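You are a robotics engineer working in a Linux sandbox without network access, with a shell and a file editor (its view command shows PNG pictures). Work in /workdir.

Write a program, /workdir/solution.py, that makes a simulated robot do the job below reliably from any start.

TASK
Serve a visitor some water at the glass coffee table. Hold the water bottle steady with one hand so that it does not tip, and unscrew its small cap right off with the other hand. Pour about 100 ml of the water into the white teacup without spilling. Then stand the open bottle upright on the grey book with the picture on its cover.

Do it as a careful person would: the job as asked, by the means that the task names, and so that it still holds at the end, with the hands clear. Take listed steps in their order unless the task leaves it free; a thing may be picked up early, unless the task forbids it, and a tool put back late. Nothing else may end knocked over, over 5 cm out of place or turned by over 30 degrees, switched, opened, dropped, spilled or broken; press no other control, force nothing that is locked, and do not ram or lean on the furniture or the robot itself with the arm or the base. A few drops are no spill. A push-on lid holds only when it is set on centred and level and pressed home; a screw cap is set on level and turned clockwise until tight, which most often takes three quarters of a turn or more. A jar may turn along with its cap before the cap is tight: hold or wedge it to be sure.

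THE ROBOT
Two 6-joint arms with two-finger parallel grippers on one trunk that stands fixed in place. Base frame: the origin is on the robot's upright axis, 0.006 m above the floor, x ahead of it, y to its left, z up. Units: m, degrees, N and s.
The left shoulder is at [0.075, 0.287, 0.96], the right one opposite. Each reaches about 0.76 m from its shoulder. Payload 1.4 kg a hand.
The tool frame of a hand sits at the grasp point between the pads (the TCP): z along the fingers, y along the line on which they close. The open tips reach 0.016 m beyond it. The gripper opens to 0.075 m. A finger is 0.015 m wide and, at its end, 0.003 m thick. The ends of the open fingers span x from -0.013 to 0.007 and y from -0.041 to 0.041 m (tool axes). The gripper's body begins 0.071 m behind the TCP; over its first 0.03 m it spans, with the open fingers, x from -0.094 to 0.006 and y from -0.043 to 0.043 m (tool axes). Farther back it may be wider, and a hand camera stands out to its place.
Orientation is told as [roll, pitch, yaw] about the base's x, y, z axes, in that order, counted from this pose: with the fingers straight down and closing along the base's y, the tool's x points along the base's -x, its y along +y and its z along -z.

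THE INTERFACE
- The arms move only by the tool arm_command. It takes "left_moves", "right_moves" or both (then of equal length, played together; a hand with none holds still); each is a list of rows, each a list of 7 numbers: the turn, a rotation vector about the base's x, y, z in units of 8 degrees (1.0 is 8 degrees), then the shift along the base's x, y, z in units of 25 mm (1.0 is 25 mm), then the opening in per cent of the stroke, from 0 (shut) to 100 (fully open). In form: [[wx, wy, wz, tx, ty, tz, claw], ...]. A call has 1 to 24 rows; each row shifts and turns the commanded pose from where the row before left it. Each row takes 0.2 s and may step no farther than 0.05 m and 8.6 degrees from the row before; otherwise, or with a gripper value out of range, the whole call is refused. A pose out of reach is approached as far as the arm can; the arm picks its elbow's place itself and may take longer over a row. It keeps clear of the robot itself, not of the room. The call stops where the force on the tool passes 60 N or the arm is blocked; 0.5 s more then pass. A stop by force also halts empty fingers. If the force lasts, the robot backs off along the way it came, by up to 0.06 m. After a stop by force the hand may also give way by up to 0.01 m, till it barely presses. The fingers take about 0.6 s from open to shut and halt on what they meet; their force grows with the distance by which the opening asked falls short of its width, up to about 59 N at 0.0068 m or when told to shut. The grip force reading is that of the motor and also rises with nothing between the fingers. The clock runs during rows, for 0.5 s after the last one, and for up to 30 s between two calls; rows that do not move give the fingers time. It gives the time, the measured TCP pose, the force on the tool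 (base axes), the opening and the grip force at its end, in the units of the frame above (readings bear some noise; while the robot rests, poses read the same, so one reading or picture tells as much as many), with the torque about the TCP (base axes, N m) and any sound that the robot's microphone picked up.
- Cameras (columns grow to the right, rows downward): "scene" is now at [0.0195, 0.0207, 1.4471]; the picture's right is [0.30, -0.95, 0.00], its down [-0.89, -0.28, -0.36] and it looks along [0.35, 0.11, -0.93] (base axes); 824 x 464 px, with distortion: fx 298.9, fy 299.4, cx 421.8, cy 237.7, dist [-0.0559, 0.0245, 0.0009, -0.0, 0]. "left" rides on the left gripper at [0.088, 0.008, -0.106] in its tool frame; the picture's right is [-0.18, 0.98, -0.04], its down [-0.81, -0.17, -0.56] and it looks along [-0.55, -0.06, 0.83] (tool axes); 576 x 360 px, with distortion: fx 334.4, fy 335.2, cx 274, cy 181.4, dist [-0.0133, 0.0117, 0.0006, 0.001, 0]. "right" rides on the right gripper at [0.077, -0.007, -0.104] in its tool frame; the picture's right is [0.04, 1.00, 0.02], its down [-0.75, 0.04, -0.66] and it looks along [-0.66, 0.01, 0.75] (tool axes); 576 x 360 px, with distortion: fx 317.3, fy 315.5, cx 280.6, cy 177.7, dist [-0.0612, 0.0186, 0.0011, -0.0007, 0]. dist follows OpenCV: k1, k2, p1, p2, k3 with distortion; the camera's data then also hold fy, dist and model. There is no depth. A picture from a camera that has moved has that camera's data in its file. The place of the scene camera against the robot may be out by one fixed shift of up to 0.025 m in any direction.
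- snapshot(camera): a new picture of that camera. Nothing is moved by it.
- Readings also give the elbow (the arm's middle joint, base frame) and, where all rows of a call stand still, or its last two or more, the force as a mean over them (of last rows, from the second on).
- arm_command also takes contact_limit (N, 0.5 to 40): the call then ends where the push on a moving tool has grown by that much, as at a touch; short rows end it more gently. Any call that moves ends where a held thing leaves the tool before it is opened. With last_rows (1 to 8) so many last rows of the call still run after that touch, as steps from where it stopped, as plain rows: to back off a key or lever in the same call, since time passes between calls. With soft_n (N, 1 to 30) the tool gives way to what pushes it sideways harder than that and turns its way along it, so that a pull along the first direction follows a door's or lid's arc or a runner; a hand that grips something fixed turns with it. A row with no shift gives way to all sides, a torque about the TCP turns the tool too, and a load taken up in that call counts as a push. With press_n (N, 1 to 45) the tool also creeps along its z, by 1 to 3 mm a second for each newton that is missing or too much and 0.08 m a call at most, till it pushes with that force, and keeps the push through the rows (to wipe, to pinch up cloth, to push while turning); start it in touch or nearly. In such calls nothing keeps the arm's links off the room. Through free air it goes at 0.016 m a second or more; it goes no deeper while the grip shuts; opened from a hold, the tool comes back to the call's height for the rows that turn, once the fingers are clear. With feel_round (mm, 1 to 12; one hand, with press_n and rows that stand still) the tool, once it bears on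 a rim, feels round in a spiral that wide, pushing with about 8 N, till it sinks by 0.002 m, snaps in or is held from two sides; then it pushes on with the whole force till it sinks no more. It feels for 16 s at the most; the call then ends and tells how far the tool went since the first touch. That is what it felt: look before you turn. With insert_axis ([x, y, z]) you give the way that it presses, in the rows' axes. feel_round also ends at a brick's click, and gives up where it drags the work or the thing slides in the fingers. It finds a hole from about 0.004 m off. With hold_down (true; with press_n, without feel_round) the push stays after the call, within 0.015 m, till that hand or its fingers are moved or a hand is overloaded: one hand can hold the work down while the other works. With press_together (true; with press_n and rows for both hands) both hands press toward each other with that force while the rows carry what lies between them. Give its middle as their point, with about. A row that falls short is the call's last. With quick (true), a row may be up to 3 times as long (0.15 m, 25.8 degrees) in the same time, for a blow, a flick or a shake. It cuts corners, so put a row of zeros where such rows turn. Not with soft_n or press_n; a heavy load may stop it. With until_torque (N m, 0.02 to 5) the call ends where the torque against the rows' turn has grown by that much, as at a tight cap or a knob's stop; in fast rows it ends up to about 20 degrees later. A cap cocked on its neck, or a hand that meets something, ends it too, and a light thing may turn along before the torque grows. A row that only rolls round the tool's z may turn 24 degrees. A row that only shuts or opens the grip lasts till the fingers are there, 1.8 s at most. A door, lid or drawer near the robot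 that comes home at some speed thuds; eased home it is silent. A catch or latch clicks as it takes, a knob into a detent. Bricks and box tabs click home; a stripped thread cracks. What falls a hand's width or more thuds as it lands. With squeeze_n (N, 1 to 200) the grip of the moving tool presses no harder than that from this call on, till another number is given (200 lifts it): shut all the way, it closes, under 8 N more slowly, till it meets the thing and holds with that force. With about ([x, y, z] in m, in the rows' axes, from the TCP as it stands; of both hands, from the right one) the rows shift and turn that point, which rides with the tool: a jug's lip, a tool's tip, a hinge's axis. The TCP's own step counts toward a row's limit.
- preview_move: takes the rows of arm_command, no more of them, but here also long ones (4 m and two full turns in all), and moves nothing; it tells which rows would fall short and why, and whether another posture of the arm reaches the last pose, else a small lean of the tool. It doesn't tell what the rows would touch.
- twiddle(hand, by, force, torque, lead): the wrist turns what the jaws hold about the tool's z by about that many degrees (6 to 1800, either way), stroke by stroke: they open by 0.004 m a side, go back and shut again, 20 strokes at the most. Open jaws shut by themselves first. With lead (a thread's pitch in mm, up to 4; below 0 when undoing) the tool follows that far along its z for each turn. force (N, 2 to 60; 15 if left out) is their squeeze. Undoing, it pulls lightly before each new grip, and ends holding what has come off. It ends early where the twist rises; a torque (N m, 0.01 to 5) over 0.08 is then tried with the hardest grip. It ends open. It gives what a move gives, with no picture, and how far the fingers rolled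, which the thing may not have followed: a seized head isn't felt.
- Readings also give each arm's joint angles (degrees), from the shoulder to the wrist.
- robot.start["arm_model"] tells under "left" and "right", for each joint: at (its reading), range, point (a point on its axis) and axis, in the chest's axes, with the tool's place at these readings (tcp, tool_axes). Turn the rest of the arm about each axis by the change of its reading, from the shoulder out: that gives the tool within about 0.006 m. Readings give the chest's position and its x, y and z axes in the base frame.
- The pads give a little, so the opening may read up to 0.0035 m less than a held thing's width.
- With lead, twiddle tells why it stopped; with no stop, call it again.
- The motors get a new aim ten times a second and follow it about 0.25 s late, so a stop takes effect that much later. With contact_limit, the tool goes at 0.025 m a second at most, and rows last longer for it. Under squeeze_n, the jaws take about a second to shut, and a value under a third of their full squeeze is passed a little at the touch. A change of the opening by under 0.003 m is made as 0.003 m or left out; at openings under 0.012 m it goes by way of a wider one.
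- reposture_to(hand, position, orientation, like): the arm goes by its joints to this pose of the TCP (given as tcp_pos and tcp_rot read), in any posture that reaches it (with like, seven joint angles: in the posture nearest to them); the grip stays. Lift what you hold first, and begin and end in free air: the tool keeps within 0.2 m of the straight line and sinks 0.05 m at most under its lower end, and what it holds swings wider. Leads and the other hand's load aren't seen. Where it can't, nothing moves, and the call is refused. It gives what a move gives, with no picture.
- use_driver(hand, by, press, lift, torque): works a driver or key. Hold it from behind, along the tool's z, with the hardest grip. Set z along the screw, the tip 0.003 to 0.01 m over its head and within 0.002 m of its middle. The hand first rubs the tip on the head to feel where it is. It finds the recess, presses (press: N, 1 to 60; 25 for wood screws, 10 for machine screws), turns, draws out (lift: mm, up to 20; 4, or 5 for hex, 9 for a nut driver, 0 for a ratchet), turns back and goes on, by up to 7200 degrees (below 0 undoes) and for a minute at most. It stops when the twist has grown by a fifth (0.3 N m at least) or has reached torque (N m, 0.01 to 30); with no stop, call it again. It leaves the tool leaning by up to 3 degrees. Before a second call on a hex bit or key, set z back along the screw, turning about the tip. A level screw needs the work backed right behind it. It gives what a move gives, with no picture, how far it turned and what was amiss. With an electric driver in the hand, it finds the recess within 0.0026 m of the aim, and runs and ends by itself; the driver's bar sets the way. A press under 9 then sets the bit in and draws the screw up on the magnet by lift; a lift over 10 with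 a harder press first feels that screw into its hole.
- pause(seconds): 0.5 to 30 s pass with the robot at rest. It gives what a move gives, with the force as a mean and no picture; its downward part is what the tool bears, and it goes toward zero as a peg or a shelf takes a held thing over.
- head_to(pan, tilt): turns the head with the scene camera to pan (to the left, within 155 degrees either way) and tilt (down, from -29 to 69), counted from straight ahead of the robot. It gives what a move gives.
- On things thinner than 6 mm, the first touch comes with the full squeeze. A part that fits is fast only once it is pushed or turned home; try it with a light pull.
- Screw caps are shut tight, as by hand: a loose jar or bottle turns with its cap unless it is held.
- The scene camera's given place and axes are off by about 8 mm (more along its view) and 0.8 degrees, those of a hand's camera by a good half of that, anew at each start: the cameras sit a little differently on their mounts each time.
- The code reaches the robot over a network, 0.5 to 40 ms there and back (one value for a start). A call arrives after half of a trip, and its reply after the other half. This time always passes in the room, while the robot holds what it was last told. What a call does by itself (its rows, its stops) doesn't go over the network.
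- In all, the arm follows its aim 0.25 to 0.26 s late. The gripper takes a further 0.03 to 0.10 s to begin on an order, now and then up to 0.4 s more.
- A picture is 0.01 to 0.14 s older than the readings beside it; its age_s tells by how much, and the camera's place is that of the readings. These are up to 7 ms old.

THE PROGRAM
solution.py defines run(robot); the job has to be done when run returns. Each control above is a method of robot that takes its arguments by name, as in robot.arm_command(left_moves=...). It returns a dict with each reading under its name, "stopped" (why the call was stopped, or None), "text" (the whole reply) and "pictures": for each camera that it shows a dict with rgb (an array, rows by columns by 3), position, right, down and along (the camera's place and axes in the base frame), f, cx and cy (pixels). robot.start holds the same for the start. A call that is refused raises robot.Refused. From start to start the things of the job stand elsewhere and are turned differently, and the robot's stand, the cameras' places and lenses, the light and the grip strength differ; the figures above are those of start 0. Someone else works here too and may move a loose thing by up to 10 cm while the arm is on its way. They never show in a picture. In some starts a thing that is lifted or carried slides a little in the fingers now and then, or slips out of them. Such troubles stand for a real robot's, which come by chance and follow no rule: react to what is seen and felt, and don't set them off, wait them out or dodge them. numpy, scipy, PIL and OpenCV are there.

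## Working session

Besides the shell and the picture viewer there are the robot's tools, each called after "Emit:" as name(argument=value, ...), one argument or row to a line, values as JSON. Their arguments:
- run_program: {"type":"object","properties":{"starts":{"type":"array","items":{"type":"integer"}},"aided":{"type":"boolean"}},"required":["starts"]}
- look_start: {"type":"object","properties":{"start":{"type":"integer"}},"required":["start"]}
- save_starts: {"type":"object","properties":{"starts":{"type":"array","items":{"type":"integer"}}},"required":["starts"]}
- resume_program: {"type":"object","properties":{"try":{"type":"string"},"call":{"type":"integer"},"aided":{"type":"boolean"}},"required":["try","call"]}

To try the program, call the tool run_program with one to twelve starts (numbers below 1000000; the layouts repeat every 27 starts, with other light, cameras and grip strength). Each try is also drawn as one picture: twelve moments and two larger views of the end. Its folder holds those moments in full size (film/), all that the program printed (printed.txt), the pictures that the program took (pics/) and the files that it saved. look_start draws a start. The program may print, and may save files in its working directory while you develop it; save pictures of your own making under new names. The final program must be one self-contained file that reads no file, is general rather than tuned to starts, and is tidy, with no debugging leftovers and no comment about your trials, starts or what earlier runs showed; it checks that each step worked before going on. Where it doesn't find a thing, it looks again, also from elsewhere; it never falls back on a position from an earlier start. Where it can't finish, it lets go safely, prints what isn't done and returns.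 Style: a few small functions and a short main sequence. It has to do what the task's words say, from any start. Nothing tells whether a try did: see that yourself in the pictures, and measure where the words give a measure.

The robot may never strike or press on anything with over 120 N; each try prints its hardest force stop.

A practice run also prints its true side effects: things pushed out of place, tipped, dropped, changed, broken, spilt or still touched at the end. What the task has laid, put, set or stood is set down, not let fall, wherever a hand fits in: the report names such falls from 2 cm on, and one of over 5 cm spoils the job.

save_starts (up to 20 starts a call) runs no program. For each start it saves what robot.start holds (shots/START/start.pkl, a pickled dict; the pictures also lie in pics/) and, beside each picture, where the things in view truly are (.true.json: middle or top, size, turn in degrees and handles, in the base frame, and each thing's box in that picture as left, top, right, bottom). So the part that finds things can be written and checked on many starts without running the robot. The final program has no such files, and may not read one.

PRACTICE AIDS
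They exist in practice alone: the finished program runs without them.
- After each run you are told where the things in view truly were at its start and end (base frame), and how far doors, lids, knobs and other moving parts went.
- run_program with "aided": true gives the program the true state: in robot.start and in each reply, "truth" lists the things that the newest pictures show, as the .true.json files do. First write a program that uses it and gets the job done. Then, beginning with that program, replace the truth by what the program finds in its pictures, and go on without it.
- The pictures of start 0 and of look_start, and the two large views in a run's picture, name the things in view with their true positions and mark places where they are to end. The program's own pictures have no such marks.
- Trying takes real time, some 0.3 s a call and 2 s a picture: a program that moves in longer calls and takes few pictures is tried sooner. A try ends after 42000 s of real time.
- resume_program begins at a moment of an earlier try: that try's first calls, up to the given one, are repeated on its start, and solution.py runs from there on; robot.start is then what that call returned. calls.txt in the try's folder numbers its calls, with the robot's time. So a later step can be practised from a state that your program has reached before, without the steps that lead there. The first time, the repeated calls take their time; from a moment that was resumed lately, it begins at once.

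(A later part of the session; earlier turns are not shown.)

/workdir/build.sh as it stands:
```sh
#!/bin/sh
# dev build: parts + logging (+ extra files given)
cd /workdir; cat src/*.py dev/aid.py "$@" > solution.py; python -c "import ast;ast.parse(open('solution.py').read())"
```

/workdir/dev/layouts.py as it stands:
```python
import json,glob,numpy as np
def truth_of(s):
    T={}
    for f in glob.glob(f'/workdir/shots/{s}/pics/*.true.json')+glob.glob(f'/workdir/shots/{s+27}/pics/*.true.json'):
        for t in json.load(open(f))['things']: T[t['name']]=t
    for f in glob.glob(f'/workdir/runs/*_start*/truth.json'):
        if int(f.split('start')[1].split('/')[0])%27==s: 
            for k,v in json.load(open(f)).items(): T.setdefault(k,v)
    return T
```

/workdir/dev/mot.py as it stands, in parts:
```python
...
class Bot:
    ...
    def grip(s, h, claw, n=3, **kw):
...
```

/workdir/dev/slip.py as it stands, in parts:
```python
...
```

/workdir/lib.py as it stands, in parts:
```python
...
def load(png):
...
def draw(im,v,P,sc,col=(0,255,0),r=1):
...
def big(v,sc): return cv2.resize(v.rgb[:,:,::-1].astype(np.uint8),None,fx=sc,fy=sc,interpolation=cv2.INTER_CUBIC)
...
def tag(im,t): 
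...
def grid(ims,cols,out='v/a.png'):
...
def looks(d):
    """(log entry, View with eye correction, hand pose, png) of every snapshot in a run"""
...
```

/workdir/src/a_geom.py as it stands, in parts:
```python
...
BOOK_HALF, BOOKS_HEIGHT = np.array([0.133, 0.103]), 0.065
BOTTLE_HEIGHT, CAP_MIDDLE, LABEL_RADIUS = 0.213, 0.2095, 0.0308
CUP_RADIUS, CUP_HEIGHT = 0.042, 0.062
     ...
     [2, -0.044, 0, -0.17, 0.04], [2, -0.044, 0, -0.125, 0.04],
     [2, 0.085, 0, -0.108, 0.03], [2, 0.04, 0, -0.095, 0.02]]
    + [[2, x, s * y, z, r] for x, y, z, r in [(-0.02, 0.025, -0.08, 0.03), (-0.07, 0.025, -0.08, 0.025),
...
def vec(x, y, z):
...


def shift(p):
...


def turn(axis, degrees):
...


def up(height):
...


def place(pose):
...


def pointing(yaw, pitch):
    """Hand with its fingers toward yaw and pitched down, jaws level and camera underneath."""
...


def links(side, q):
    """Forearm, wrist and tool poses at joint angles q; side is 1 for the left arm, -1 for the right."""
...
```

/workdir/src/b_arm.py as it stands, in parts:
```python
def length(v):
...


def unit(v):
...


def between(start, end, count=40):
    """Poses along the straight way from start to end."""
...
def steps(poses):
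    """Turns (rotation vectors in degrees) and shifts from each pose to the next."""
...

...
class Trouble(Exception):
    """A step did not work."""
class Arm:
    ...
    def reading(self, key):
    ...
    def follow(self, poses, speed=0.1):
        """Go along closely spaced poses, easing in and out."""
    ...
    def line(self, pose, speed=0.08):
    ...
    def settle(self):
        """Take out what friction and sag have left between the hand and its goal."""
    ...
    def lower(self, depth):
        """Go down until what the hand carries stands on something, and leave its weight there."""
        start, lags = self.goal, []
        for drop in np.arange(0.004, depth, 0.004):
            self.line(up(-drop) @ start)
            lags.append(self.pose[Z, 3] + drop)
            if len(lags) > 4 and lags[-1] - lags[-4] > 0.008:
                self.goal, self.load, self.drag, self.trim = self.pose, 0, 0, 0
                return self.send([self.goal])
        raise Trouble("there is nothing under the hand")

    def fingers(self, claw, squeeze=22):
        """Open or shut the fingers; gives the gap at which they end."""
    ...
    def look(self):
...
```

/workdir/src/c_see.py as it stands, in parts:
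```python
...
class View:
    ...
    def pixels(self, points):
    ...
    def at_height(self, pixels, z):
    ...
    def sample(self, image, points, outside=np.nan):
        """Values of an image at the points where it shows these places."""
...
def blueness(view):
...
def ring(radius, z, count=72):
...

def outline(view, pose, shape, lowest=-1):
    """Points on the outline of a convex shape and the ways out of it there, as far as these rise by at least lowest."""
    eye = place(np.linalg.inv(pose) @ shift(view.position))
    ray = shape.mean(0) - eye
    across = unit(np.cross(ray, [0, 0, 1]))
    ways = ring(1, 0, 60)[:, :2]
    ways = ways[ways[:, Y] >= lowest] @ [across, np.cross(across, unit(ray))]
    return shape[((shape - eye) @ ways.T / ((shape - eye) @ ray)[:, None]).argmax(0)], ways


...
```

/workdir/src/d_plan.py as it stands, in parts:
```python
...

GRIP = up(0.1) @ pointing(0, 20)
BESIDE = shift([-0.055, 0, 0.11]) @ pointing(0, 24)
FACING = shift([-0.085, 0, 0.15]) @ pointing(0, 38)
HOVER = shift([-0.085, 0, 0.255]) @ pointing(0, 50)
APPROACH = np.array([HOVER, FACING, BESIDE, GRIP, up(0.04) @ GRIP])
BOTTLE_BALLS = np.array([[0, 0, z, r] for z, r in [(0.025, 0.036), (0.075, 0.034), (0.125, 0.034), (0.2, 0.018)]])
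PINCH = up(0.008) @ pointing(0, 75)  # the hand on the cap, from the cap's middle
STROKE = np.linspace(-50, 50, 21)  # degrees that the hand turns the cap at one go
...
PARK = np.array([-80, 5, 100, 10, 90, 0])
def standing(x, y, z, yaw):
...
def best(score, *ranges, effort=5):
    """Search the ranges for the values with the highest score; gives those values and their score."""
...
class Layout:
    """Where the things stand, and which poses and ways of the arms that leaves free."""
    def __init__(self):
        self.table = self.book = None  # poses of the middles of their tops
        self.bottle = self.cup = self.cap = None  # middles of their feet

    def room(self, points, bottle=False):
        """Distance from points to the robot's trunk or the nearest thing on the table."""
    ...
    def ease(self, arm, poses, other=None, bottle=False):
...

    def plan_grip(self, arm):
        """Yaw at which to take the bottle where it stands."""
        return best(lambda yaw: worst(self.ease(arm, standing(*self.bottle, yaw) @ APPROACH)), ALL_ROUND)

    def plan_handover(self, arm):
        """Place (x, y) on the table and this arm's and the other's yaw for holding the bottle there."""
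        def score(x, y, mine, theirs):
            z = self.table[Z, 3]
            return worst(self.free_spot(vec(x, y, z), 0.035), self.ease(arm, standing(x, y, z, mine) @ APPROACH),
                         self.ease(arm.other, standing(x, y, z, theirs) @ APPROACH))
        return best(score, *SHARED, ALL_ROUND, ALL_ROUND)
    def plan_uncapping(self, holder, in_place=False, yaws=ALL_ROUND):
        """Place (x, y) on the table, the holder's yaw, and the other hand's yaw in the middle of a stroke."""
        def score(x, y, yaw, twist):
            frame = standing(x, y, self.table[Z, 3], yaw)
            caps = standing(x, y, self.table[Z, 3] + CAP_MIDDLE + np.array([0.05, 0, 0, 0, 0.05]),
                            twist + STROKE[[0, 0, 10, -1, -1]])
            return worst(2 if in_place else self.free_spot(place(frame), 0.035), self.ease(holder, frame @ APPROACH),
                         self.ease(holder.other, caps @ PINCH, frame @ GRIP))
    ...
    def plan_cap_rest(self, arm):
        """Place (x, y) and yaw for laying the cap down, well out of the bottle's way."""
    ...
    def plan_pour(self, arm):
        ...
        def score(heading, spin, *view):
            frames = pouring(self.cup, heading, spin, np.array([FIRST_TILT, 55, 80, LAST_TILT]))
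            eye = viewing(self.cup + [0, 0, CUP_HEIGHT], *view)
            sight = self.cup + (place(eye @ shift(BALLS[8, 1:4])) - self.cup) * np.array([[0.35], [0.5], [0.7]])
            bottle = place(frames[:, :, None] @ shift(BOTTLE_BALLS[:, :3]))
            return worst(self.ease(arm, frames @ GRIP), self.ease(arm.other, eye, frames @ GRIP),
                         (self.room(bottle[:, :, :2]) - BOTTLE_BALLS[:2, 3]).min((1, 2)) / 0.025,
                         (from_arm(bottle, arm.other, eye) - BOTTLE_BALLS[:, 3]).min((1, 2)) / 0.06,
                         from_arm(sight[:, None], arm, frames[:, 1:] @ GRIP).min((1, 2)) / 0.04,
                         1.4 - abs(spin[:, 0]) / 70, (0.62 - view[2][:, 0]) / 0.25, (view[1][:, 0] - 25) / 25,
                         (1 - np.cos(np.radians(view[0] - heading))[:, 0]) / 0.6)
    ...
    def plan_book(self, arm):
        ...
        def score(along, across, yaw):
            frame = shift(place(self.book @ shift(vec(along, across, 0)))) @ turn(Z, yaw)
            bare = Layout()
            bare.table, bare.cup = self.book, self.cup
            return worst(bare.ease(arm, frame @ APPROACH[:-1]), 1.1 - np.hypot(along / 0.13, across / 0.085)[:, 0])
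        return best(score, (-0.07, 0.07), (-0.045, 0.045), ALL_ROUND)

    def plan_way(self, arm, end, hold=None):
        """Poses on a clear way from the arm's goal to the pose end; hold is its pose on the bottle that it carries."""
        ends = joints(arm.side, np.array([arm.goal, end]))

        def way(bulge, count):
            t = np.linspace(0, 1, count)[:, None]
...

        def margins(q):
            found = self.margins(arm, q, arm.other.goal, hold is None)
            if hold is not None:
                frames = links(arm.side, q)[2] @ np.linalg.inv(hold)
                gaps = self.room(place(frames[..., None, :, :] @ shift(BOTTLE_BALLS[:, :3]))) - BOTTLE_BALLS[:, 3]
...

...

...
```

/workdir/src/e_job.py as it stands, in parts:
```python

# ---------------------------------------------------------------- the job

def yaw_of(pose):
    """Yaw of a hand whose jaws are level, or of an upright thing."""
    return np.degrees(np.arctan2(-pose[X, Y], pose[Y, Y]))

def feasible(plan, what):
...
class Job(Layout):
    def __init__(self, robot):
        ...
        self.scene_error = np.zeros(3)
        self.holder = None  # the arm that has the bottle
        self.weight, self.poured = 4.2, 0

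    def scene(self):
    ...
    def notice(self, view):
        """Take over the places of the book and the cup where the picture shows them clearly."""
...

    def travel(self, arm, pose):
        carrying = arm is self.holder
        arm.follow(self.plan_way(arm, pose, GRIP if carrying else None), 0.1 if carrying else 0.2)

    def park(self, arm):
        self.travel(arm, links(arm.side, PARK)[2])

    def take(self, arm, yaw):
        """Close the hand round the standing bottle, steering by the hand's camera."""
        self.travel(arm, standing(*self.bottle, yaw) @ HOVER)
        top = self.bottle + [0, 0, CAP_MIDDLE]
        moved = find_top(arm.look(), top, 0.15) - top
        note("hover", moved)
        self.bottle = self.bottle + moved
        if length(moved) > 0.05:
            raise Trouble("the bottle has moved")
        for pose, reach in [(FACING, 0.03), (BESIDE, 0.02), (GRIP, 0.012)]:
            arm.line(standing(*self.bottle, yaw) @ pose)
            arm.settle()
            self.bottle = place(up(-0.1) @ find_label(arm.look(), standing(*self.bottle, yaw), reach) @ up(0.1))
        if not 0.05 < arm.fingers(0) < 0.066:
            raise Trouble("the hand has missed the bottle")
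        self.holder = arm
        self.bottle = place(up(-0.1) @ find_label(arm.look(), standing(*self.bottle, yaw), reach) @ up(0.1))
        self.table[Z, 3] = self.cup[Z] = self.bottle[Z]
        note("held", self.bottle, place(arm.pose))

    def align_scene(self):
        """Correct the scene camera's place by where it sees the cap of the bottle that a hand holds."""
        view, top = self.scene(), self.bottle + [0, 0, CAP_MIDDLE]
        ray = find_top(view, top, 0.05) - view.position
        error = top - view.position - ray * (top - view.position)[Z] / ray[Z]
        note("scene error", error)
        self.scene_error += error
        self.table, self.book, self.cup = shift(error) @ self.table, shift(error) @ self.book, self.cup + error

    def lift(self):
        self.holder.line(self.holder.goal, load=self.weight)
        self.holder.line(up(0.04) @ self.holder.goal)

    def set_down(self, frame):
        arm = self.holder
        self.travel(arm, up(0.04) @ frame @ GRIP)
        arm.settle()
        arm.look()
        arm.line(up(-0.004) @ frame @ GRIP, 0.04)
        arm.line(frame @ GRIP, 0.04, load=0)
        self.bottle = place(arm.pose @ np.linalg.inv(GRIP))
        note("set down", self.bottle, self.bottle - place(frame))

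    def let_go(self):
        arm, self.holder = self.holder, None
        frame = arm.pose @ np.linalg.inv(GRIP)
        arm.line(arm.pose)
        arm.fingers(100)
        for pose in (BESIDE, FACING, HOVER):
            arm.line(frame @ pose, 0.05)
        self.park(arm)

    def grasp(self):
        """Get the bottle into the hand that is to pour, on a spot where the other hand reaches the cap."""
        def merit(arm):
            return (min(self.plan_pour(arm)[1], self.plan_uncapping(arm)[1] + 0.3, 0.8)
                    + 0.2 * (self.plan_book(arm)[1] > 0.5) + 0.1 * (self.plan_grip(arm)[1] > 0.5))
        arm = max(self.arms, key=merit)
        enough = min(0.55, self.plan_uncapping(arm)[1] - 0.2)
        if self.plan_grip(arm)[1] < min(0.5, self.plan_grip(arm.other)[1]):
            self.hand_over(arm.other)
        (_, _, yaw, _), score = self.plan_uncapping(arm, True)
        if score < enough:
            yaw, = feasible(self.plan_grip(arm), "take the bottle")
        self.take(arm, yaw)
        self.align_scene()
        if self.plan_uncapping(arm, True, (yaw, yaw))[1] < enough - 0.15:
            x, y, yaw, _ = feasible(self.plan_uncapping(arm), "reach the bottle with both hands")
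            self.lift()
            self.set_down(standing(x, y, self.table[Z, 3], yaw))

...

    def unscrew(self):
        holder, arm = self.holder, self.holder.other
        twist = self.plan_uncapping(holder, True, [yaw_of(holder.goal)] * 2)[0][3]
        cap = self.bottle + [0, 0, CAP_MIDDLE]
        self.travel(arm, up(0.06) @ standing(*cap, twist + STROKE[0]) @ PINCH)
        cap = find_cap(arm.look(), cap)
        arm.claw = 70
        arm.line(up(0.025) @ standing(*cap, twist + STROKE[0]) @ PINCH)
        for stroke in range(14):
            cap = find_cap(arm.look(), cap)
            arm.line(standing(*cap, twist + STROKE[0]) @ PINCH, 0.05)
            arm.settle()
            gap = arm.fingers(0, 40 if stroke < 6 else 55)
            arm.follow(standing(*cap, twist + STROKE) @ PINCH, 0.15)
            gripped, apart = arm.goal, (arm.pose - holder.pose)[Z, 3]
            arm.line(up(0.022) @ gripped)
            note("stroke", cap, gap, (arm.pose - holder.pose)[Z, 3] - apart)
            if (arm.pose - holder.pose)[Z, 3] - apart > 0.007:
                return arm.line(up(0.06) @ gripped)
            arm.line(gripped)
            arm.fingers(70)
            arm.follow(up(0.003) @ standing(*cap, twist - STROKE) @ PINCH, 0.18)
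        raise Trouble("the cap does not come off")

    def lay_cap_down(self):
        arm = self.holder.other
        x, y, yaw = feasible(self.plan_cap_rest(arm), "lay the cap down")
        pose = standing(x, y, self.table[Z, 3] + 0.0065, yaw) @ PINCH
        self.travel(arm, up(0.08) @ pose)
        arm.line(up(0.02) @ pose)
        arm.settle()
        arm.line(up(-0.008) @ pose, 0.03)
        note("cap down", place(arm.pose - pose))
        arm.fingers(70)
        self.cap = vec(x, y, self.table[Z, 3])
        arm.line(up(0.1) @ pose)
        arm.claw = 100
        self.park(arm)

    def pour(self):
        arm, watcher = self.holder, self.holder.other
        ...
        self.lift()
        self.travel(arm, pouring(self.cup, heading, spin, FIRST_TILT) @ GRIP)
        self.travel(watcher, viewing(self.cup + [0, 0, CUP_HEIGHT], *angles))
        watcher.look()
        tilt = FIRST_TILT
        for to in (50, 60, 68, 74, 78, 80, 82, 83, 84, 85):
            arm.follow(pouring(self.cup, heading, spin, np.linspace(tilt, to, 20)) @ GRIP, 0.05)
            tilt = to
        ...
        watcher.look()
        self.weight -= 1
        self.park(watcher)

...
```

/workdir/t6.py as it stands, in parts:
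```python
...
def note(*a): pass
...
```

```bash
cd /workdir && cat > t8.py <<'EOF'
exec(open('lib.py').read())
class A: pass
L,R=A(),A(); L.side,R.side,L.other,R.other,L.name,R.name=1,-1,R,L,'L','R'
D=pickle.load(open('dev/layouts.pkl','rb'))
h,p=float(sys.argv[1]),float(sys.argv[2])
GRIP=up(h)@pointing(0,p); BESIDE=shift([-0.055,0,h+0.012])@pointing(0,p+4); APPROACH=np.array([HOVER,FACING,BESIDE,GRIP,up(0.04)@GRIP])
out={}
for s in range(27):
    w=Layout(); w.__dict__.update(D[s])
    out[s]=[w.plan_handover(L)[1]]+[f(a)[1] for f in (w.plan_grip,w.plan_uncapping,w.plan_pour,w.plan_book) for a in (L,R)]
pickle.dump(out,open(f'/tmp/pl_{h}_{p}.pkl','wb'))
EOF
(python t8.py 0.1 20; python t8.py 0.08 20) & (python t8.py 0.08 24); wait; python - <<'EOF'
import pickle,numpy as np
P=[pickle.load(open(f'/tmp/pl_{k}.pkl','rb')) for k in ('0.1_20.0','0.08_20.0','0.08_24.0')]
print('hand grip(L R) uncap pour book')
for s in range(27): print(s,' | '.join(' '.join(f'{max(x,-.9)*10:2.0f}' for x in p[s]) for p in P))
EOF
```

```text
hand grip(L R) uncap pour book
0 10 10 -1 10 10  9 -9 -6  7 |  7  6 -3  7  7  9 -9 -9  6 |  9  9  0  9  9  9 -9 -9  8
1  7 10  6  6  6 11 -9  8 10 |  6  6 -6  6  7 11 -9  6  7 |  7  9  1  6  6 11 -9  7  9
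2  3 -9 -9  3  3 11 11 -9  4 |  1 -9 -9  2  2 11 11 -9  4 |  3 -9 -9  3  2 11 11 -9  5
3  8 10 -9  9  6 10 -9 10 10 |  7  6 -9  7  7 10 -9  7  7 |  8  9 -9  8  6 10 -9  9  9
4 10 10 -9  9  7 11  7 -9 10 |  6  1 -9  7  7 11  8 -9  7 |  9  8 -9  6  6 11  6 -9  9
5 10 10  7 10 10 11 -9  3  7 |  7  6  6  7  7 11 -9  1  6 |  9  9  9  9  9 11 -9  1  8
6  4  9 -9  3  4 10 -9 10 10 |  1  3 -9  2  1 11 -9  7  7 |  2  6 -9  2  2 11 -9  9  9
7  9  5 10  5  5 11 10 -9 10 |  7 -3  3  7  6 11 11 -9  7 |  9  1  9  5  5 11 10 -9  9
8  9  6  9  6  9 11 10 -9 10 |  7 -6  6  7  7 11 11 -9  7 |  9  0  9  6  9 11 10 -9  9
9  7  1  8  5  7 11 11 -9 10 |  4  2  6  5  6 11 11 -9  7 |  5  4  9  5  6 11 11 -9  9
10 10 10 -9  9  7 11 -0 -2 10 |  7  6 -9  7  7 11  1 -9  7 |  9  9 -9  7  7 11 -2 -9  9
11  9 10 -1  9  7 11 -9  8 10 |  7  6 -9  7  7 11 -9  6  7 |  9  9 -9  8  7 11 -9  6  9
12 10 10  4 10  8 10 -9 -8 10 |  7  6 -9  7  7 10 -9 -9  7 |  9  9 -6  9  7 10 -9 -9  9
13 10  9  1  5  6 10 -9  9 10 |  6  6 -9  5  7 11 -9  6  7 |  9  9 -8  4  6 11 -9  7  9
14 10 -9  4  9  9 11 11 -9 10 |  7 -9  4  7  7 11 11 -9  7 |  9 -9  6  9  9 11 11 -9  9
15 10 -8 10  7  9 11 -9 -9 10 |  7 -9 -2  7  7 11 -9 -9  7 |  9 -9  5  7  8 11 -9 -9  9
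16 10  9 10  6  9 11 -9 -9 10 |  7  0  6  7  7 11 -9 -9  7 |  9  7  9  6  9 11 -9 -9  9
17  4  3 10  4  9 -9 10  8 10 |  0 -9  6 -0  7 -9 11  7  7 |  2 -6  9  1  8 -9 10  9  9
18 10 -9 10  8  7 11 -9 -9 10 |  7 -9  6  7  7 11 -9 -9  7 |  9 -9  9  8  7 11 -9 -9  9
19 10  7  4  9  9 11 -9  6 10 |  7  6  1  7  7 11 -9  5  7 |  9  9  4  9  9 11 -9  5  9
20 10 10 10  9  9 11 -9 -9 10 |  7  6 -1  7  7 11 -9 -9  7 |  9  9  5  8  8 11 -9 -9  9
21 10  6 -9  7  9 11 -9 -9 10 |  7 -5 -9  7  7 11 -9 -9  7 |  9  1 -9  7  8 11 -9 -9  9
22 10 10  9 10  9 11 11 -2 10 |  7 -1  6  7  7 11 11 -8  7 |  9  6  9  9  8 11 10 -7  9
23  8 -9 10  6  6 11 11 -9 10 |  3 -9  6  3  6 11 11 -9  7 |  5 -9  9  4  5 11 11 -9  9
24 10 -9 10  8  7  6 -9 -9 10 |  7 -9  2  7  7  9 -9 -9  7 |  9 -9  7  8  7  0 -9 -9  9
25 10 -9  6  9  9 11 11 -9 10 |  7 -9  6  7  7 11 11 -9  7 |  9 -9  7  9  9 11 11 -9  9
26 10 10 10 10  9 10 -9 -9 10 |  7  6  2  7  7 10 -9 -9  7 |  9  9  9  9  8 10 -9 -9  9
```

```bash
cd /workdir && python - <<'EOF'
import re
def sub(f,*pairs):
    s=open(f).read()
    for a,b in zip(pairs[::2],pairs[1::2]):
        assert a in s,(f,a); s=s.replace(a,b)
    open(f,'w').write(s)
sub('src/a_geom.py',"[2, 0.085, 0, -0.108, 0.03]","[2, 0.072, 0, -0.11, 0.03]","BOTTLE_HEIGHT, CAP_MIDDLE, LABEL_RADIUS = 0.213, 0.2095, 0.0308","BOTTLE_HEIGHT, CAP_MIDDLE, NECK_RING, LABEL_MIDDLE, LABEL_RADIUS = 0.213, 0.2095, 0.199, 0.08, 0.0308")
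sub('src/b_arm.py',"if len(lags) > 4 and lags[-1] - lags[-4] > 0.008:","if lags[-1] - min(lags[-5:]) > 0.007 and len(lags) > 3:")
sub('src/d_plan.py',"GRIP = up(0.1) @ pointing(0, 20)\nBESIDE = shift([-0.055, 0, 0.11]) @ pointing(0, 24)","GRIP = up(LABEL_MIDDLE) @ pointing(0, 22)\nBESIDE = shift([-0.052, 0, 0.103]) @ pointing(0, 28)",
 "        self.bottle = self.cup = self.cap = None  # middles of their feet\n","        self.bottle = self.cup = self.cap = None  # middles of their feet\n        self.holder, self.hold = None, GRIP  # the arm that has the bottle, and its hand's pose in the bottle's frame\n",
 "APPROACH = np.array([HOVER, FACING, BESIDE, GRIP, up(0.04) @ GRIP])\n","",
 "    def plan_grip(self, arm):","""    def access(self, arm, frame):
        \"\"\"Margin for taking the bottle from a place, or standing it there.\"\"\"
        hold = self.hold if arm is self.holder else GRIP
        return self.ease(arm, frame @ np.array([HOVER, FACING, BESIDE, hold, up(0.04) @ hold]))

    def plan_grip(self, arm):""",
 "self.ease(arm, standing(*self.bottle, yaw) @ APPROACH)","self.access(arm, standing(*self.bottle, yaw))",
 "self.ease(arm, standing(x, y, z, mine) @ APPROACH)","self.access(arm, standing(x, y, z, mine))",
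 "self.ease(arm.other, standing(x, y, z, theirs) @ APPROACH)","self.access(arm.other, standing(x, y, z, theirs))",
 "self.ease(holder, frame @ APPROACH)","self.access(holder, frame)",
 "bare.table, bare.cup = self.book, self.cup","bare.table, bare.cup, bare.holder, bare.hold = self.book, self.cup, self.holder, self.hold",
 "bare.ease(arm, frame @ APPROACH[:-1])","bare.access(arm, frame)",
 "self.ease(arm, frames @ GRIP), self.ease(arm.other, eye, frames @ GRIP)","self.ease(arm, frames @ self.hold), self.ease(arm.other, eye, frames @ self.hold)",
 "frames[:, 1:] @ GRIP","frames[:, 1:] @ self.hold",
 "def plan_way(self, arm, end, hold=None):","def plan_way(self, arm, end):",
 "; hold is its pose on the bottle that it carries","",
 "arm.other.goal, hold is None)\n            if hold is not None:","arm.other.goal, arm is not self.holder)\n            if arm is self.holder:",
 "np.linalg.inv(hold)","np.linalg.inv(self.hold)")
s=open('src/c_see.py').read()
a=s.index('def outline')
s=s[:a]+'''def outline(view, pose, shape, angles):
    """Points on the outline of a convex shape and the ways out of it there, at angles from its side toward its top."""
    eye = place(np.linalg.inv(pose) @ shift(view.position))
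    ray = shape.mean(0) - eye
    across = unit(np.cross(ray, [0, 0, 1]))
    ways = turn(Z, angles)[:, :2, X] @ [across, np.cross(across, unit(ray))]
    return shape[((shape - eye) @ ways.T / ((shape - eye) @ ray)[:, None]).argmax(0)], ways


def astride(points, ways):
    """Pairs of points that lie on either side of an edge, some close to it and some farther off."""
    return points + np.multiply.outer([-1, 1], ways * np.resize([0.0005, 0.001, 0.002], len(points))[:, None])


def locate(view, image, pairs, guess, reach, tilts=(0, 0)):
    """Pose near guess at which the image falls from the first point of each pair to the second, and the fit."""
    def pose(x, y, z, roll, pitch):
        middle = pairs.mean((0, 1))
        return guess @ shift(middle + vec(x, y, z)) @ turn(X, roll) @ turn(Y, pitch) @ shift(-middle)

    def fit(*values):
        poses = pose(*values)
        high, low = view.sample(image, pairs @ poses[..., :3, :3].swapaxes(2, 3) + place(poses)[:, None]).swapaxes(0, 1)
        return np.nan_to_num((high - low) / np.hypot(high - low, 0.5)).mean(-1)

    values, score = best(fit, *np.outer([*np.broadcast_to(reach, 3), *tilts], [-1, 1]))
    return pose(*values), score


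def blue_spots(view):
    """Where a thing as wide as the cap would have to be to show as each of the largest blue patches."""
    blue = blueness(view)
    labels, count = ndimage.label(ndimage.gaussian_filter(blue, 0.8) > 0.15)
    for label in np.argsort(-ndimage.sum(blue ** 2, labels, range(1, count + 1)))[:8] + 1:
        rays = view.rays(np.argwhere(labels == label)[:, ::-1])
        ray = unit(rays.mean(0))
        yield view.position + ray * 0.032 / (np.ptp(rays @ unit(np.cross(ray, [0, 0, 1]))) + 0.004)


def find_top(view, guess):
    """Rough place of the blue cap, or of the blue ring that it leaves on the neck, seen from nearby."""
    for spot in blue_spots(view):
        if length(spot - guess) < 0.055:
            return spot
    raise Trouble("the top of the bottle is not where it was")


def find_cap(view, guess):
    """Middle of the cap as it sits when shut, from its sides and the ring below it."""
    guess = shift(find_top(view, guess) + [0, 0, 0.005])
    shape = np.r_[ring(0.0157, 0), ring(0.0157, -0.004), ring(0.0157, NECK_RING - 0.002 - CAP_MIDDLE)]
    pairs = astride(*outline(view, guess, shape, np.r_[-20:10:2, 170:200:2, 200:340:7]))
    pose, fit = locate(view, 4 * blueness(view).clip(0), pairs, guess, 0.015)
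    note("cap fit", fit, place(pose), place(pose - guess))
    if fit < 0.4:
        raise Trouble("the cap is not in sight")
    return place(pose)


def find_label(view, guess, reach, tilts=(7, 7)):
    """Pose of the bottle, from the thin stripe and the band round its label, seen from the side; and the fit."""
    eye = place(np.linalg.inv(guess) @ shift(view.position)) * [1, 1, 0]
    side = ring(LABEL_RADIUS, 0, 120)
    side = side[side @ eye > LABEL_RADIUS * (LABEL_RADIUS + 0.15 * length(eye))]
    band, stripe = side + [0, 0, 0.0625], side + [0, 0, 0.111]
    ends = outline(view, guess, ring(LABEL_RADIUS, 0.064), [0, 180] * 9)
    pairs = np.concatenate([astride(band, vec(0, 0, -1)), astride(*ends),
                            [stripe, stripe + vec(0, 0, np.resize([0.002, -0.002], len(side)))]], 1)
    pose, fit = locate(view, view.ink, pairs, guess, reach, tilts)
    note("label fit", round(fit, 2), (place(up(-0.08) @ np.linalg.inv(guess) @ pose @ up(0.08)) * 1000).round(1), Rotation.from_matrix(guess[:3, :3].T @ pose[:3, :3]).as_rotvec(degrees=True).round(1)[:2])
    return pose, fit
'''
open('src/c_see.py','w').write(s)

s=open('src/e_job.py').read()
a=s.index("    def travel("); b=s.index("    def align_scene")
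s=s[:a]+'''    def travel(self, arm, pose):
        arm.follow(self.plan_way(arm, pose), 0.1 if arm is self.holder else 0.17)

    def park(self, arm):
        arm.claw = 100
        self.travel(arm, links(arm.side, PARK)[2])

    def sight(self, arm, yaw, reach):
        """Correct the standing bottle's place by the hand's camera; gives the lean that it seems to have there."""
        frame, fit = find_label(arm.look(), standing(*self.bottle, yaw), reach)
        if fit < 0.4:
            raise Trouble("the bottle does not stand where it should")
        self.bottle = place(up(-LABEL_MIDDLE) @ frame @ up(LABEL_MIDDLE))
        return Rotation.from_matrix((turn(Z, -yaw) @ frame)[:3, :3]).as_rotvec(degrees=True)

    def take(self, arm, yaw):
        """Close the hand round the standing bottle, steering by the hand's camera."""
        self.travel(arm, standing(*self.bottle, yaw) @ HOVER)
        top = [0, 0, 0.205 if self.cap is None else NECK_RING]
        self.bottle = find_top(arm.look(), self.bottle + top) - top
        self.notice(self.scene())
        if self.access(arm, standing(*self.bottle[:2], self.table[Z, 3], yaw)) < -0.3:
            raise Trouble("something is in the way")
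        arm.line(standing(*self.bottle, yaw) @ FACING)
        self.beside, leans = arm, [np.zeros(3)]
        for pose, reach in [(BESIDE, 0.03), (between(BESIDE, GRIP)[12], 0.012), (GRIP, 0.012)]:
            leans.append(self.sight(arm, yaw, reach))
            roll, pitch, _ = np.mean(leans, 0)
            arm.line(standing(*self.bottle, yaw) @ up(LABEL_MIDDLE) @ turn(X, roll) @ turn(Y, pitch) @ up(-LABEL_MIDDLE) @ pose)
            arm.settle()
        if not 0.05 < arm.fingers(0, BOTTLE_SQUEEZE) < 0.066:
            raise Trouble("the hand has missed the bottle")
        self.sight(arm, yaw, 0.012)
        self.holder, self.hold = arm, np.linalg.inv(standing(*self.bottle, yaw)) @ arm.pose
        self.label = np.linalg.inv(arm.pose) @ find_label(arm.look(), standing(*self.bottle, yaw), 0.005)[0]
        self.table[Z, 3] = self.cup[Z] = self.bottle[Z]
        note("held", self.bottle, place(self.hold), arm.reading("finger_gap"))
        if self.cap is None:
            self.align_scene()

    def check_hold(self):
        """Look whether the bottle has slid or swung in the hand, and allow for it."""
        arm = self.holder
        if arm.reading("finger_gap") < 0.04:
            raise Trouble("the bottle has left the hand")
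        view, before = arm.look(), arm.pose @ self.label
        frame, fit = max(find_label(view, before, 0.004, (3, 5)), find_label(view, before, (0.012, 0.003, 0.045), (3, 30)),
                         key=lambda found: found[1])
        turned, slid = steps(np.array([before, frame]) @ self.hold)
        if fit < 0.3 or length(turned) < 4 and length(slid) < 0.004:
            return False
        note("slipped", turned, slid, fit)
        self.hold = self.hold @ self.label @ np.linalg.inv(frame) @ arm.pose
        self.label = np.linalg.inv(arm.pose) @ frame
        return True

'''+s[b:]
s=s.replace("""        ray = find_top(view, top, 0.05) - view.position
        error = top - view.position - ray * (top - view.position)[Z] / ray[Z]
        note("scene error", error)
        self.scene_error += error
        self.table, self.book, self.cup = shift(error) @ self.table, shift(error) @ self.book, self.cup + error
""","""        for spot in blue_spots(view):
            error = top - view.at_height(view.pixels(spot), top[Z])
            if length(error) < 0.045:
                note("scene error", error)
                self.scene_error += error
                self.table, self.book, self.cup = shift(error) @ self.table, shift(error) @ self.book, self.cup + error
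                break
""")
a=s.index("    def lift("); b=s.index("    def grasp")
s=s[:a]+'''    def lift(self):
        if not self.holder.load:
            self.holder.load = 4.2 - 0.01 * self.poured
            self.holder.line(up(0.04) @ self.holder.goal)
        self.check_hold()

    def set_down(self, frame):
        arm = self.holder
        self.travel(arm, up(0.05) @ frame @ self.hold)
        for _ in range(3):
            self.check_hold()
            arm.line(up(0.025) @ frame @ self.hold)
            arm.settle()
            arm.lower(0.07)
            self.check_hold()
            stands = arm.pose @ np.linalg.inv(self.hold)
            self.bottle = place(stands)
            note("set down", self.bottle, self.bottle - place(frame), np.degrees(np.arccos(stands[Z, Z])))
            if stands[Z, Z] > np.cos(np.radians(7)):
                return
            self.lift()
        raise Trouble("the bottle does not come to stand upright")

    def let_go(self):
        arm, yaw = self.beside, yaw_of(self.beside.goal)
        self.holder, self.hold, self.beside = None, GRIP, None
        arm.fingers(100)
        for pose in (BESIDE, FACING):
            arm.line(standing(*self.bottle, yaw) @ pose, 0.05)
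        try:
            self.sight(arm, yaw, 0.03)
        finally:
            arm.line(standing(*self.bottle, yaw) @ HOVER)
            self.park(arm)

'''+s[b:]
s=s.replace("        self.take(arm, yaw)\n        self.align_scene()\n","        self.take(arm, yaw)\n").replace("            self.align_scene()\n            self.lift()\n","        self.lift()\n")
s=s.replace("        self.holder = None  # the arm that has the bottle\n        self.weight, self.poured = 4.2, 0\n","        self.beside = None  # the arm whose fingers are round the bottle\n        self.label = None  # the bottle as its holder's camera last saw it, in the tool frame\n        self.poured = 0\n")
a=s.index("    def unscrew("); b=s.index("    def pour")
s=s[:a]+'''    def unscrew(self):
        holder, arm = self.holder, self.holder.other
        yaws = self.plan_uncapping(holder, True, [yaw_of(holder.goal)] * 2)[0][3] + STROKE
        cap = self.bottle + [0, 0, CAP_MIDDLE]
        self.travel(arm, standing(*cap, yaws[0]) @ shift([-0.02, 0, 0.055]) @ PINCH)
        cap = find_top(arm.look(), cap)
        arm.claw = 70
        arm.line(up(0.025) @ standing(*cap, yaws[0]) @ PINCH)
        for stroke in range(12):
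            cap = find_cap(arm.look(), cap)
            poses = standing(*cap, yaws) @ PINCH
            arm.line(poses[0], 0.05)
            arm.settle()
            gap = arm.fingers(0, 30 if stroke < 5 else 50)
            arm.follow(poses, 0.15)
            apart = (arm.pose - holder.pose)[Z, 3]
            torque = arm.reading("torque")
            arm.line(up(0.016) @ poses[-1])
            note("stroke", gap, torque, (arm.pose - holder.pose)[Z, 3] - apart, holder.reading("finger_gap"))
            if (arm.pose - holder.pose)[Z, 3] - apart > 0.007:
                return arm.line(up(0.06) @ poses[-1])
            arm.line(poses[-1])
            arm.fingers(70)
            arm.follow(poses[::-1], 0.17)
        raise Trouble("the cap does not come off")

    def lay_cap_down(self):
        arm = self.holder.other
        x, y, yaw = feasible(self.plan_cap_rest(arm), "lay the cap down")
        pose = standing(x, y, self.table[Z, 3] + 0.0065, yaw) @ PINCH
        self.travel(arm, up(0.08) @ pose)
        arm.line(up(0.025) @ pose)
        arm.lower(0.08)
        note("cap down", place(arm.pose - pose))
        arm.fingers(70)
        self.cap = vec(x, y, self.table[Z, 3])
        arm.line(up(0.1) @ pose)
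        self.park(arm)

'''+s[b:]
s=s.replace("FIRST_TILT) @ GRIP","FIRST_TILT) @ self.hold").replace("20)) @ GRIP","20)) @ self.hold").replace("self.weight -= 1","self.poured = 100").replace("(50, 60, 68, 74, 78, 80, 82, 83, 84, 85)","(55, 68, 74, 77, 80, 82, 84)").replace("            watcher.look()\n        arm.follow","            watcher.look()\n            self.check_hold()\n        arm.follow")
s=s.replace("# ---------------------------------------------------------------- the job\n","# ---------------------------------------------------------------- the job\n\nBOTTLE_SQUEEZE = 22  # N; the thin bottle buckles in a hard grip once it is open\n\n")
open('src/e_job.py','w').write(s)
open('dev/sub.py','w').write('''def sub(f,*pairs):
    f='/workdir/src/'+{'a':'a_geom','b':'b_arm','c':'c_see','d':'d_plan','e':'e_job'}[f]+'.py'
    s=open(f).read()
    for a,b in zip(pairs[::2],pairs[1::2]):
        if isinstance(a,tuple):
            i=s.index(a[0]); j=s.index(a[1],i+1) if a[1] else len(s); s=s[:i]+b+s[j:]
        else:
            assert a in s,(f,a); s=s.replace(a,b)
    open(f,'w').write(s)
''')
EOF
./build.sh
```

```text
(no output)
```

Emit:
run_program(
  starts=[12,16,3,5],
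  aided=true,
)

```text
start 12: the program crashed; ended at 46 s after 23 calls; force stops 0; side effects: water bottle is still touched; picture: runs/020_start12/film.png
truly, at the start (base frame, m): water bottle middle [0.551, 0.058, 0.522], turned -132.0 degrees; teacup middle [0.531, 0.326, 0.447], turned -125.0 degrees; grey design book middle [0.565, -0.228, 0.467], turned -145.0 degrees; lid middle [0.551, 0.058, 0.626], turned -132.0 degrees; grey design book cover middle [0.566, -0.229, 0.477], turned to -0.0 degrees (shut 0.0, open 175.0)
truly, at the end (base frame, m): water bottle middle [0.551, 0.058, 0.522], turned -132.0 degrees; grey design book middle [0.565, -0.228, 0.467], turned -145.0 degrees; lid middle [0.551, 0.058, 0.626], turned -132.0 degrees; glass coffee table middle [0.572, -0.014, 0.214], turned -94.0 degrees; black photo book cover middle [0.572, -0.21, 0.453], turned to -0.0 degrees (shut 0.0, open 175.0); black photo book middle [0.573, -0.211, 0.435], turned 44.0 degrees; grey design book cover middle [0.566, -0.229, 0.477], turned to -0.0 degrees (shut 0.0, open 175.0)
truly, parts that move: grey design book cover turns from 0 (shut) to 175 (open) degrees: -0 at the start, -0 to -0 on the way, -0 at the end; black photo book cover turns from 0 (shut) to 175 (open) degrees: -0 at the start, -0 to -0 on the way, -0 at the end
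Traceback (most recent call last):
  File "solution.py", line 923, in run
    try: _run(_Proxy(robot))
         ~~~~^^^^^^^^^^^^^^^
  File "solution.py", line 893, in run
    step()
    ~~~~^^
  File "solution.py", line 804, in grasp
    self.lift()
    ~~~~~~~~~^^
  File "solution.py", line 757, in lift
    self.holder.line(up(0.04) @ self.holder.goal)
    ~~~~~~~~~~~~~~~~^^^^^^^^^^^^^^^^^^^^^^^^^^^^^
  File "solution.py", line 192, in line
    self.follow(between(self.goal, pose), speed)
    ~~~~~~~~~~~^^^^^^^^^^^^^^^^^^^^^^^^^^^^^^^^^
  File "solution.py", line 189, in follow
    self.send(aims)
    ~~~~~~~~~^^^^^^
  File "solution.py", line 163, in send
    self.reply = self.other.reply = self.robot.arm_command(**{self.name + "_moves": rows}, **options)
                                    ~~~~~~~~~~~~~~~~~~~~~~^^^^^^^^^^^^^^^^^^^^^^^^^^^^^^^^^^^^^^^^^^^
  File "solution.py", line 913, in call
    r = getattr(s._r, n)(**kw)
Refused: row 1 steps farther than a row can; nothing moved

start 16: the program ran to its end; ended at 136 s after 69 calls; force stops 0; side effects: water bottle is still touched; water bottle/cap is still touched; picture: runs/020_start16/film.png
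truly, at the start (base frame, m): water bottle middle [0.488, -0.051, 0.51], turned 112.0 degrees; teacup middle [0.418, 0.175, 0.435], turned 170.0 degrees; grey design book middle [0.648, -0.377, 0.458], turned -33.0 degrees; lid middle [0.488, -0.051, 0.614], turned 112.0 degrees
truly, at the end (base frame, m): water bottle middle [0.491, -0.048, 0.511], turned 114.0 degrees; grey design book middle [0.648, -0.377, 0.458], turned -33.0 degrees; lid middle [0.451, -0.549, 0.436], turned -52.0 degrees; glass coffee table middle [0.608, -0.228, 0.202], turned -88.0 degrees; black photo book cover middle [0.646, -0.385, 0.444], turned to -0.0 degrees (shut 0.0, open 175.0); black photo book middle [0.647, -0.384, 0.424], turned 145.0 degrees; grey design book cover middle [0.649, -0.376, 0.469], turned to -0.0 degrees (shut 0.0, open 175.0)
truly, parts that move: grey design book cover turns from 0 (shut) to 175 (open) degrees: -0 at the start, -0 to -0 on the way, -0 at the end; black photo book cover turns from 0 (shut) to 175 (open) degrees: -0 at the start, -0 to -0 on the way, -0 at the end
Not done: lay_cap_down the right arm cannot reach that far

start 3: the program ran to its end; ended at 45 s after 23 calls; force stops 0; side effects: water bottle is still touched; picture: runs/020_start3/film.png
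truly, at the start (base frame, m): water bottle middle [0.595, 0.195, 0.524], turned -115.0 degrees; teacup middle [0.483, 0.408, 0.449], turned 130.0 degrees; grey design book middle [0.612, -0.087, 0.468], turned 30.0 degrees; lid middle [0.595, 0.195, 0.628], turned -115.0 degrees
truly, at the end (base frame, m): water bottle middle [0.595, 0.194, 0.524], turned -115.0 degrees; grey design book middle [0.612, -0.087, 0.468], turned 30.0 degrees; lid middle [0.595, 0.194, 0.628], turned -115.0 degrees; glass coffee table middle [0.56, 0.067, 0.216], turned -84.0 degrees; grey design book cover middle [0.611, -0.086, 0.478], turned to -0.0 degrees (shut 0.0, open 175.0); black photo book cover middle [0.608, -0.093, 0.455], turned to -0.0 degrees (shut 0.0, open 175.0); black photo book middle [0.608, -0.091, 0.437], turned -161.0 degrees
truly, parts that move: grey design book cover turns from 0 (shut) to 175 (open) degrees: -0 at the start, -0 to -0 on the way, -0 at the end; black photo book cover turns from 0 (shut) to 175 (open) degrees: -0 at the start, -0 to -0 on the way, -0 at the end
Not done: grasp the bottle does not stand where it should

start 5: the program ran to its end; ended at 308 s after 177 calls; force stops 0; side effects: none; picture: runs/020_start5/film.png
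truly, at the start (base frame, m): water bottle middle [0.456, -0.027, 0.516], turned 121.0 degrees; teacup middle [0.385, 0.266, 0.44], turned -25.0 degrees; grey design book middle [0.37, -0.315, 0.46], turned 84.0 degrees; lid middle [0.456, -0.027, 0.619], turned 121.0 degrees; grey design book cover middle [0.368, -0.315, 0.47], turned to -0.0 degrees (shut 0.0, open 175.0); black photo book cover middle [0.377, -0.306, 0.447], turned to -0.0 degrees (shut 0.0, open 175.0); black photo book middle [0.379, -0.306, 0.429], turned 85.0 degrees; glass coffee table middle [0.38, -0.132, 0.208], turned -96.0 degrees
truly, at the end (base frame, m): water bottle middle [0.408, -0.324, 0.578], turned 105.0 degrees; teacup middle [0.385, 0.266, 0.44], turned -25.0 degrees; grey design book middle [0.37, -0.315, 0.46], turned 84.0 degrees
truly, parts that move: grey design book cover turns from 0 (shut) to 175 (open) degrees: -0 at the start, -0 to -0 on the way, -0 at the end; black photo book cover turns from 0 (shut) to 175 (open) degrees: -0 at the start, -0 to -0 on the way, -0 at the end
```

```bash
cd /workdir && cat runs/020_start5/notes.txt | awk '!/label fit/ || NR<12 || NR%4==0'; cat runs/020_start3/notes.txt; tail -n +5 runs/020_start16/notes.txt; python dev/slip.py runs/020_start5; cat > t6.py <<'EOF'
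exec(open('lib.py').read())
def note(*a): pass
ims=[]
for d in sys.argv[1:]:
    e=[e for e in looks(d) if 'take' in e['stack'] and 'look' in e['stack'] and e['gap']<0.07][0]
    v=e['view']; im=big(v,1); P,f=find_label(v,e['pose']@np.linalg.inv(GRIP),0.012)
    for z in (0.0625,0.111): draw(im,v,place(P@shift(ring(LABEL_RADIUS,z)[20:53])),1)
    ims.append(tag(im[::-1,90:490][:,::-1],e['png'][5:]+f' {f:.2f}'))
grid(ims,4)
EOF
python t6.py runs/020_*
```

```text
8 book 0.8456 [ 0.3546 -0.3194  0.475 ]
8 cup 0.6157 [0.3571 0.2676 0.472 ]
12 book 0.8453 [ 0.3546 -0.3194  0.475 ]
12 cup 0.6162 [0.3571 0.2676 0.472 ]
14 label fit 0.56 [-1.3 -0.8 -2.3] [-4.2  4.2]
16 label fit 0.69 [-1.5  2.2  1.4] [-2.8 -0.1]
18 label fit 0.63 [-0.5  1.6 -0.3] [-3.3  2.1]
23 label fit 0.49 [ 8.6 -1.1  5.6] [ 3.3 -6.1]
24 label fit 0.49 [-0.2  1.7 -0.9] [ 2.5 -3. ]
24 held [ 0.4546 -0.0314  0.4125] [-0.0083  0.0014  0.0742] 0.0597
25 scene error [0.0147 0.0015 0.    ]
30 cap fit 0.9076 [ 0.4587 -0.0118  0.6239] [ 0.0023  0.0009 -0.0021]
35 stroke 0.0303 [ 0.05 -0.57 -0.1 ] 0.0014 0.0597
39 cap fit 0.9118 [ 0.4629 -0.0129  0.6228] [ 0.0041  0.0013 -0.0041]
44 stroke 0.0304 [-0.01 -0.5  -0.11] 0.0023 0.0597
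48 cap fit 0.8905 [ 0.464  -0.0119  0.6236] [ 0.0046  0.0019 -0.0023]
55 stroke 0.0304 [-0.01 -0.03 -0.05] 0.0101 0.0597
67 cap down [0.002  0.0015 0.0044]
72 book 0.858 [ 0.3634 -0.3178  0.4775]
72 cup 0.4109 [0.3694 0.2692 0.4745]
72 pour -72.5102 -0.0674 [62.5409 55.5202  0.3615 86.8647]
83 label fit 0.56 [-4.3 -1.2 -3.4] [0.1 4.7]
83 slipped [[-6.2495  0.0592  2.3063]] [[-0.0039  0.0079  0.003 ]] 0.559
87 label fit 0.51 [0.2 0.8 0.7] [-1.9 -0.7]
91 slipped [[4.4717 2.3661 2.8005]] [[ 0.0014  0.0005 -0.0012]] 0.6367
95 label fit 0.64 [-0.6 -0.7 -0.8] [0.2 2.1]
103 label fit 0.57 [-0.1  0.3  0.1] [-0.9 -1.3]
112 label fit 0.61 [-0.4 -0.7 -0.6] [0.4 2.9]
131 label fit 0.55 [-0.3 -0.8 -1.7] [0.8 1.7]
131 set down [ 0.5128 -0.0282  0.4056] [ 0.008  -0.0044 -0.0069] 1.3412
142 book 0.7916 [ 0.3634 -0.3178  0.4775]
142 cup 0.6408 [0.3694 0.2667 0.4745]
148 label fit 0.75 [-0.9 -0.4  0.3] [ 2.9 -4.2]
153 held [ 0.504  -0.0176  0.4289] [-0.0032  0.0006  0.0781] 0.0583
155 label fit 0.57 [ 0.2 -0.1  0.1] [0.  0.3]
156 book 0.5184 [ 0.2494 -0.4378  0.4939]
156 cup 0.6495 [0.3644 0.2642 0.4909]
159 label fit 0.5 [ 3.7  0.6 -2.5] [ 3.  -3.8]
159 slipped [[-0.8097  0.8918 -0.1003]] [[ 0.0007  0.0005 -0.0057]] 0.6031
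170 label fit 0.63 [ 0.4 -0.4  1.1] [0.7 2.7]
170 set down [ 0.4045 -0.3181  0.4819] [ 0.0054 -0.0041  0.009 ] 1.7135
7 book 0.8896 [ 0.6124 -0.0927  0.475 ]
7 cup 0.7058 [0.4964 0.4013 0.472 ]
11 book 0.8887 [ 0.6124 -0.0927  0.475 ]
11 cup 0.6826 [0.4964 0.4013 0.472 ]
13 label fit 0.6 [ 1.2  1.2 -3.9] [1.9 2.9]
15 label fit 0.67 [3.  1.  1.6] [0.8 0.1]
17 label fit 0.65 [1.  2.2 0.1] [0.8 0.1]
23 label fit 0.37 [ 9.1 -0.5  6.5] [4.8 4.2]
13 label fit 0.7 [ 2.6 -3.6 -5. ] [-0.9  4.8]
18 label fit 0.75 [-4.   1.5  5.1] [-1.5 -1.4]
20 label fit 0.74 [-0.8  1.7 -1. ] [-1.6 -0.7]
24 label fit 0.63 [1.9 0.1 1.6] [-1.7 -1.5]
25 label fit 0.64 [-0.1  0.1  0. ] [-1.8 -2. ]
25 held [ 0.4852 -0.0579  0.4089] [-0.0031 -0.0004  0.0763] 0.0615
26 scene error [-0.014  -0.0038  0.    ]
31 cap fit 0.9341 [ 0.4901 -0.0417  0.6127] [ 0.0019  0.0017 -0.0023]
35 stroke 0.0302 [ 0.08 -0.1  -0.03] 0.001 0.0615
39 cap fit 0.8773 [ 0.4943 -0.0397  0.6117] [ 0.0023  0.0023 -0.0026]
43 stroke 0.03 [ 0.05 -0.02 -0.08] 0.0015 0.0615
47 cap fit 0.8914 [ 0.4975 -0.0396  0.6176] [0.0045 0.004  0.0011]
52 stroke 0.029 [ 0.07 -0.02 -0.1 ] 0.0048 0.0615
56 cap fit 0.8853 [ 0.5011 -0.0383  0.6173] [ 0.0024  0.0023 -0.0004]
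63 stroke 0.0302 [ 0.09 -0.03 -0.05] 0.0103 0.0615
runs/020_start5 22:2/0[3,-1,3] 73:3/1[2,-2,1] 75:33/33[-1,-1,-1] 76:37/37[-1,0,-4] 80:56/55[-3,2,-3] 84:75/73[-2,3,-2] 88:81/79[-2,2,-2] 92:79/77[-2,2,-2] 96:82/80[-2,2,-2] 100:84/82[-2,1,-2] 104:87/85[-2,3,-2] 108:38/38[-2,0,-3] 113:13/13[-3,-2,7] 114:4/6[-2,-2,7] 116:5/7[-3,-3,5] 120:5/6[-3,-3,6] 121:5/6[-3,-4,6] 122:5/6[-3,-3,6] 123:5/6[-3,-3,6] 124:5/6[-2,-3,6] 125:5/6[-2,-3,5] 126:4/6[-2,-4,6] 127:4/6[-1,-4,6] 128:4/6[-2,-5,6] 129:4/6[-2,-4,6] 130:4/6[-2,-5,7] 151:3/0[7,-10,-17] 154:3/1[5,-9,-20] 157:7/5[8,1,-11] 158:2/4[8,4,-14] 160:4/3[8,4,-14] 163:4/4[8,4,-14] 164:4/3[8,4,-14] 165:3/4[8,4,-14] 166:4/4[8,4,-14] 167:4/3[8,4,-13] 168:5/2[9,4,-14] 169:5/2[9,4,-14]
```

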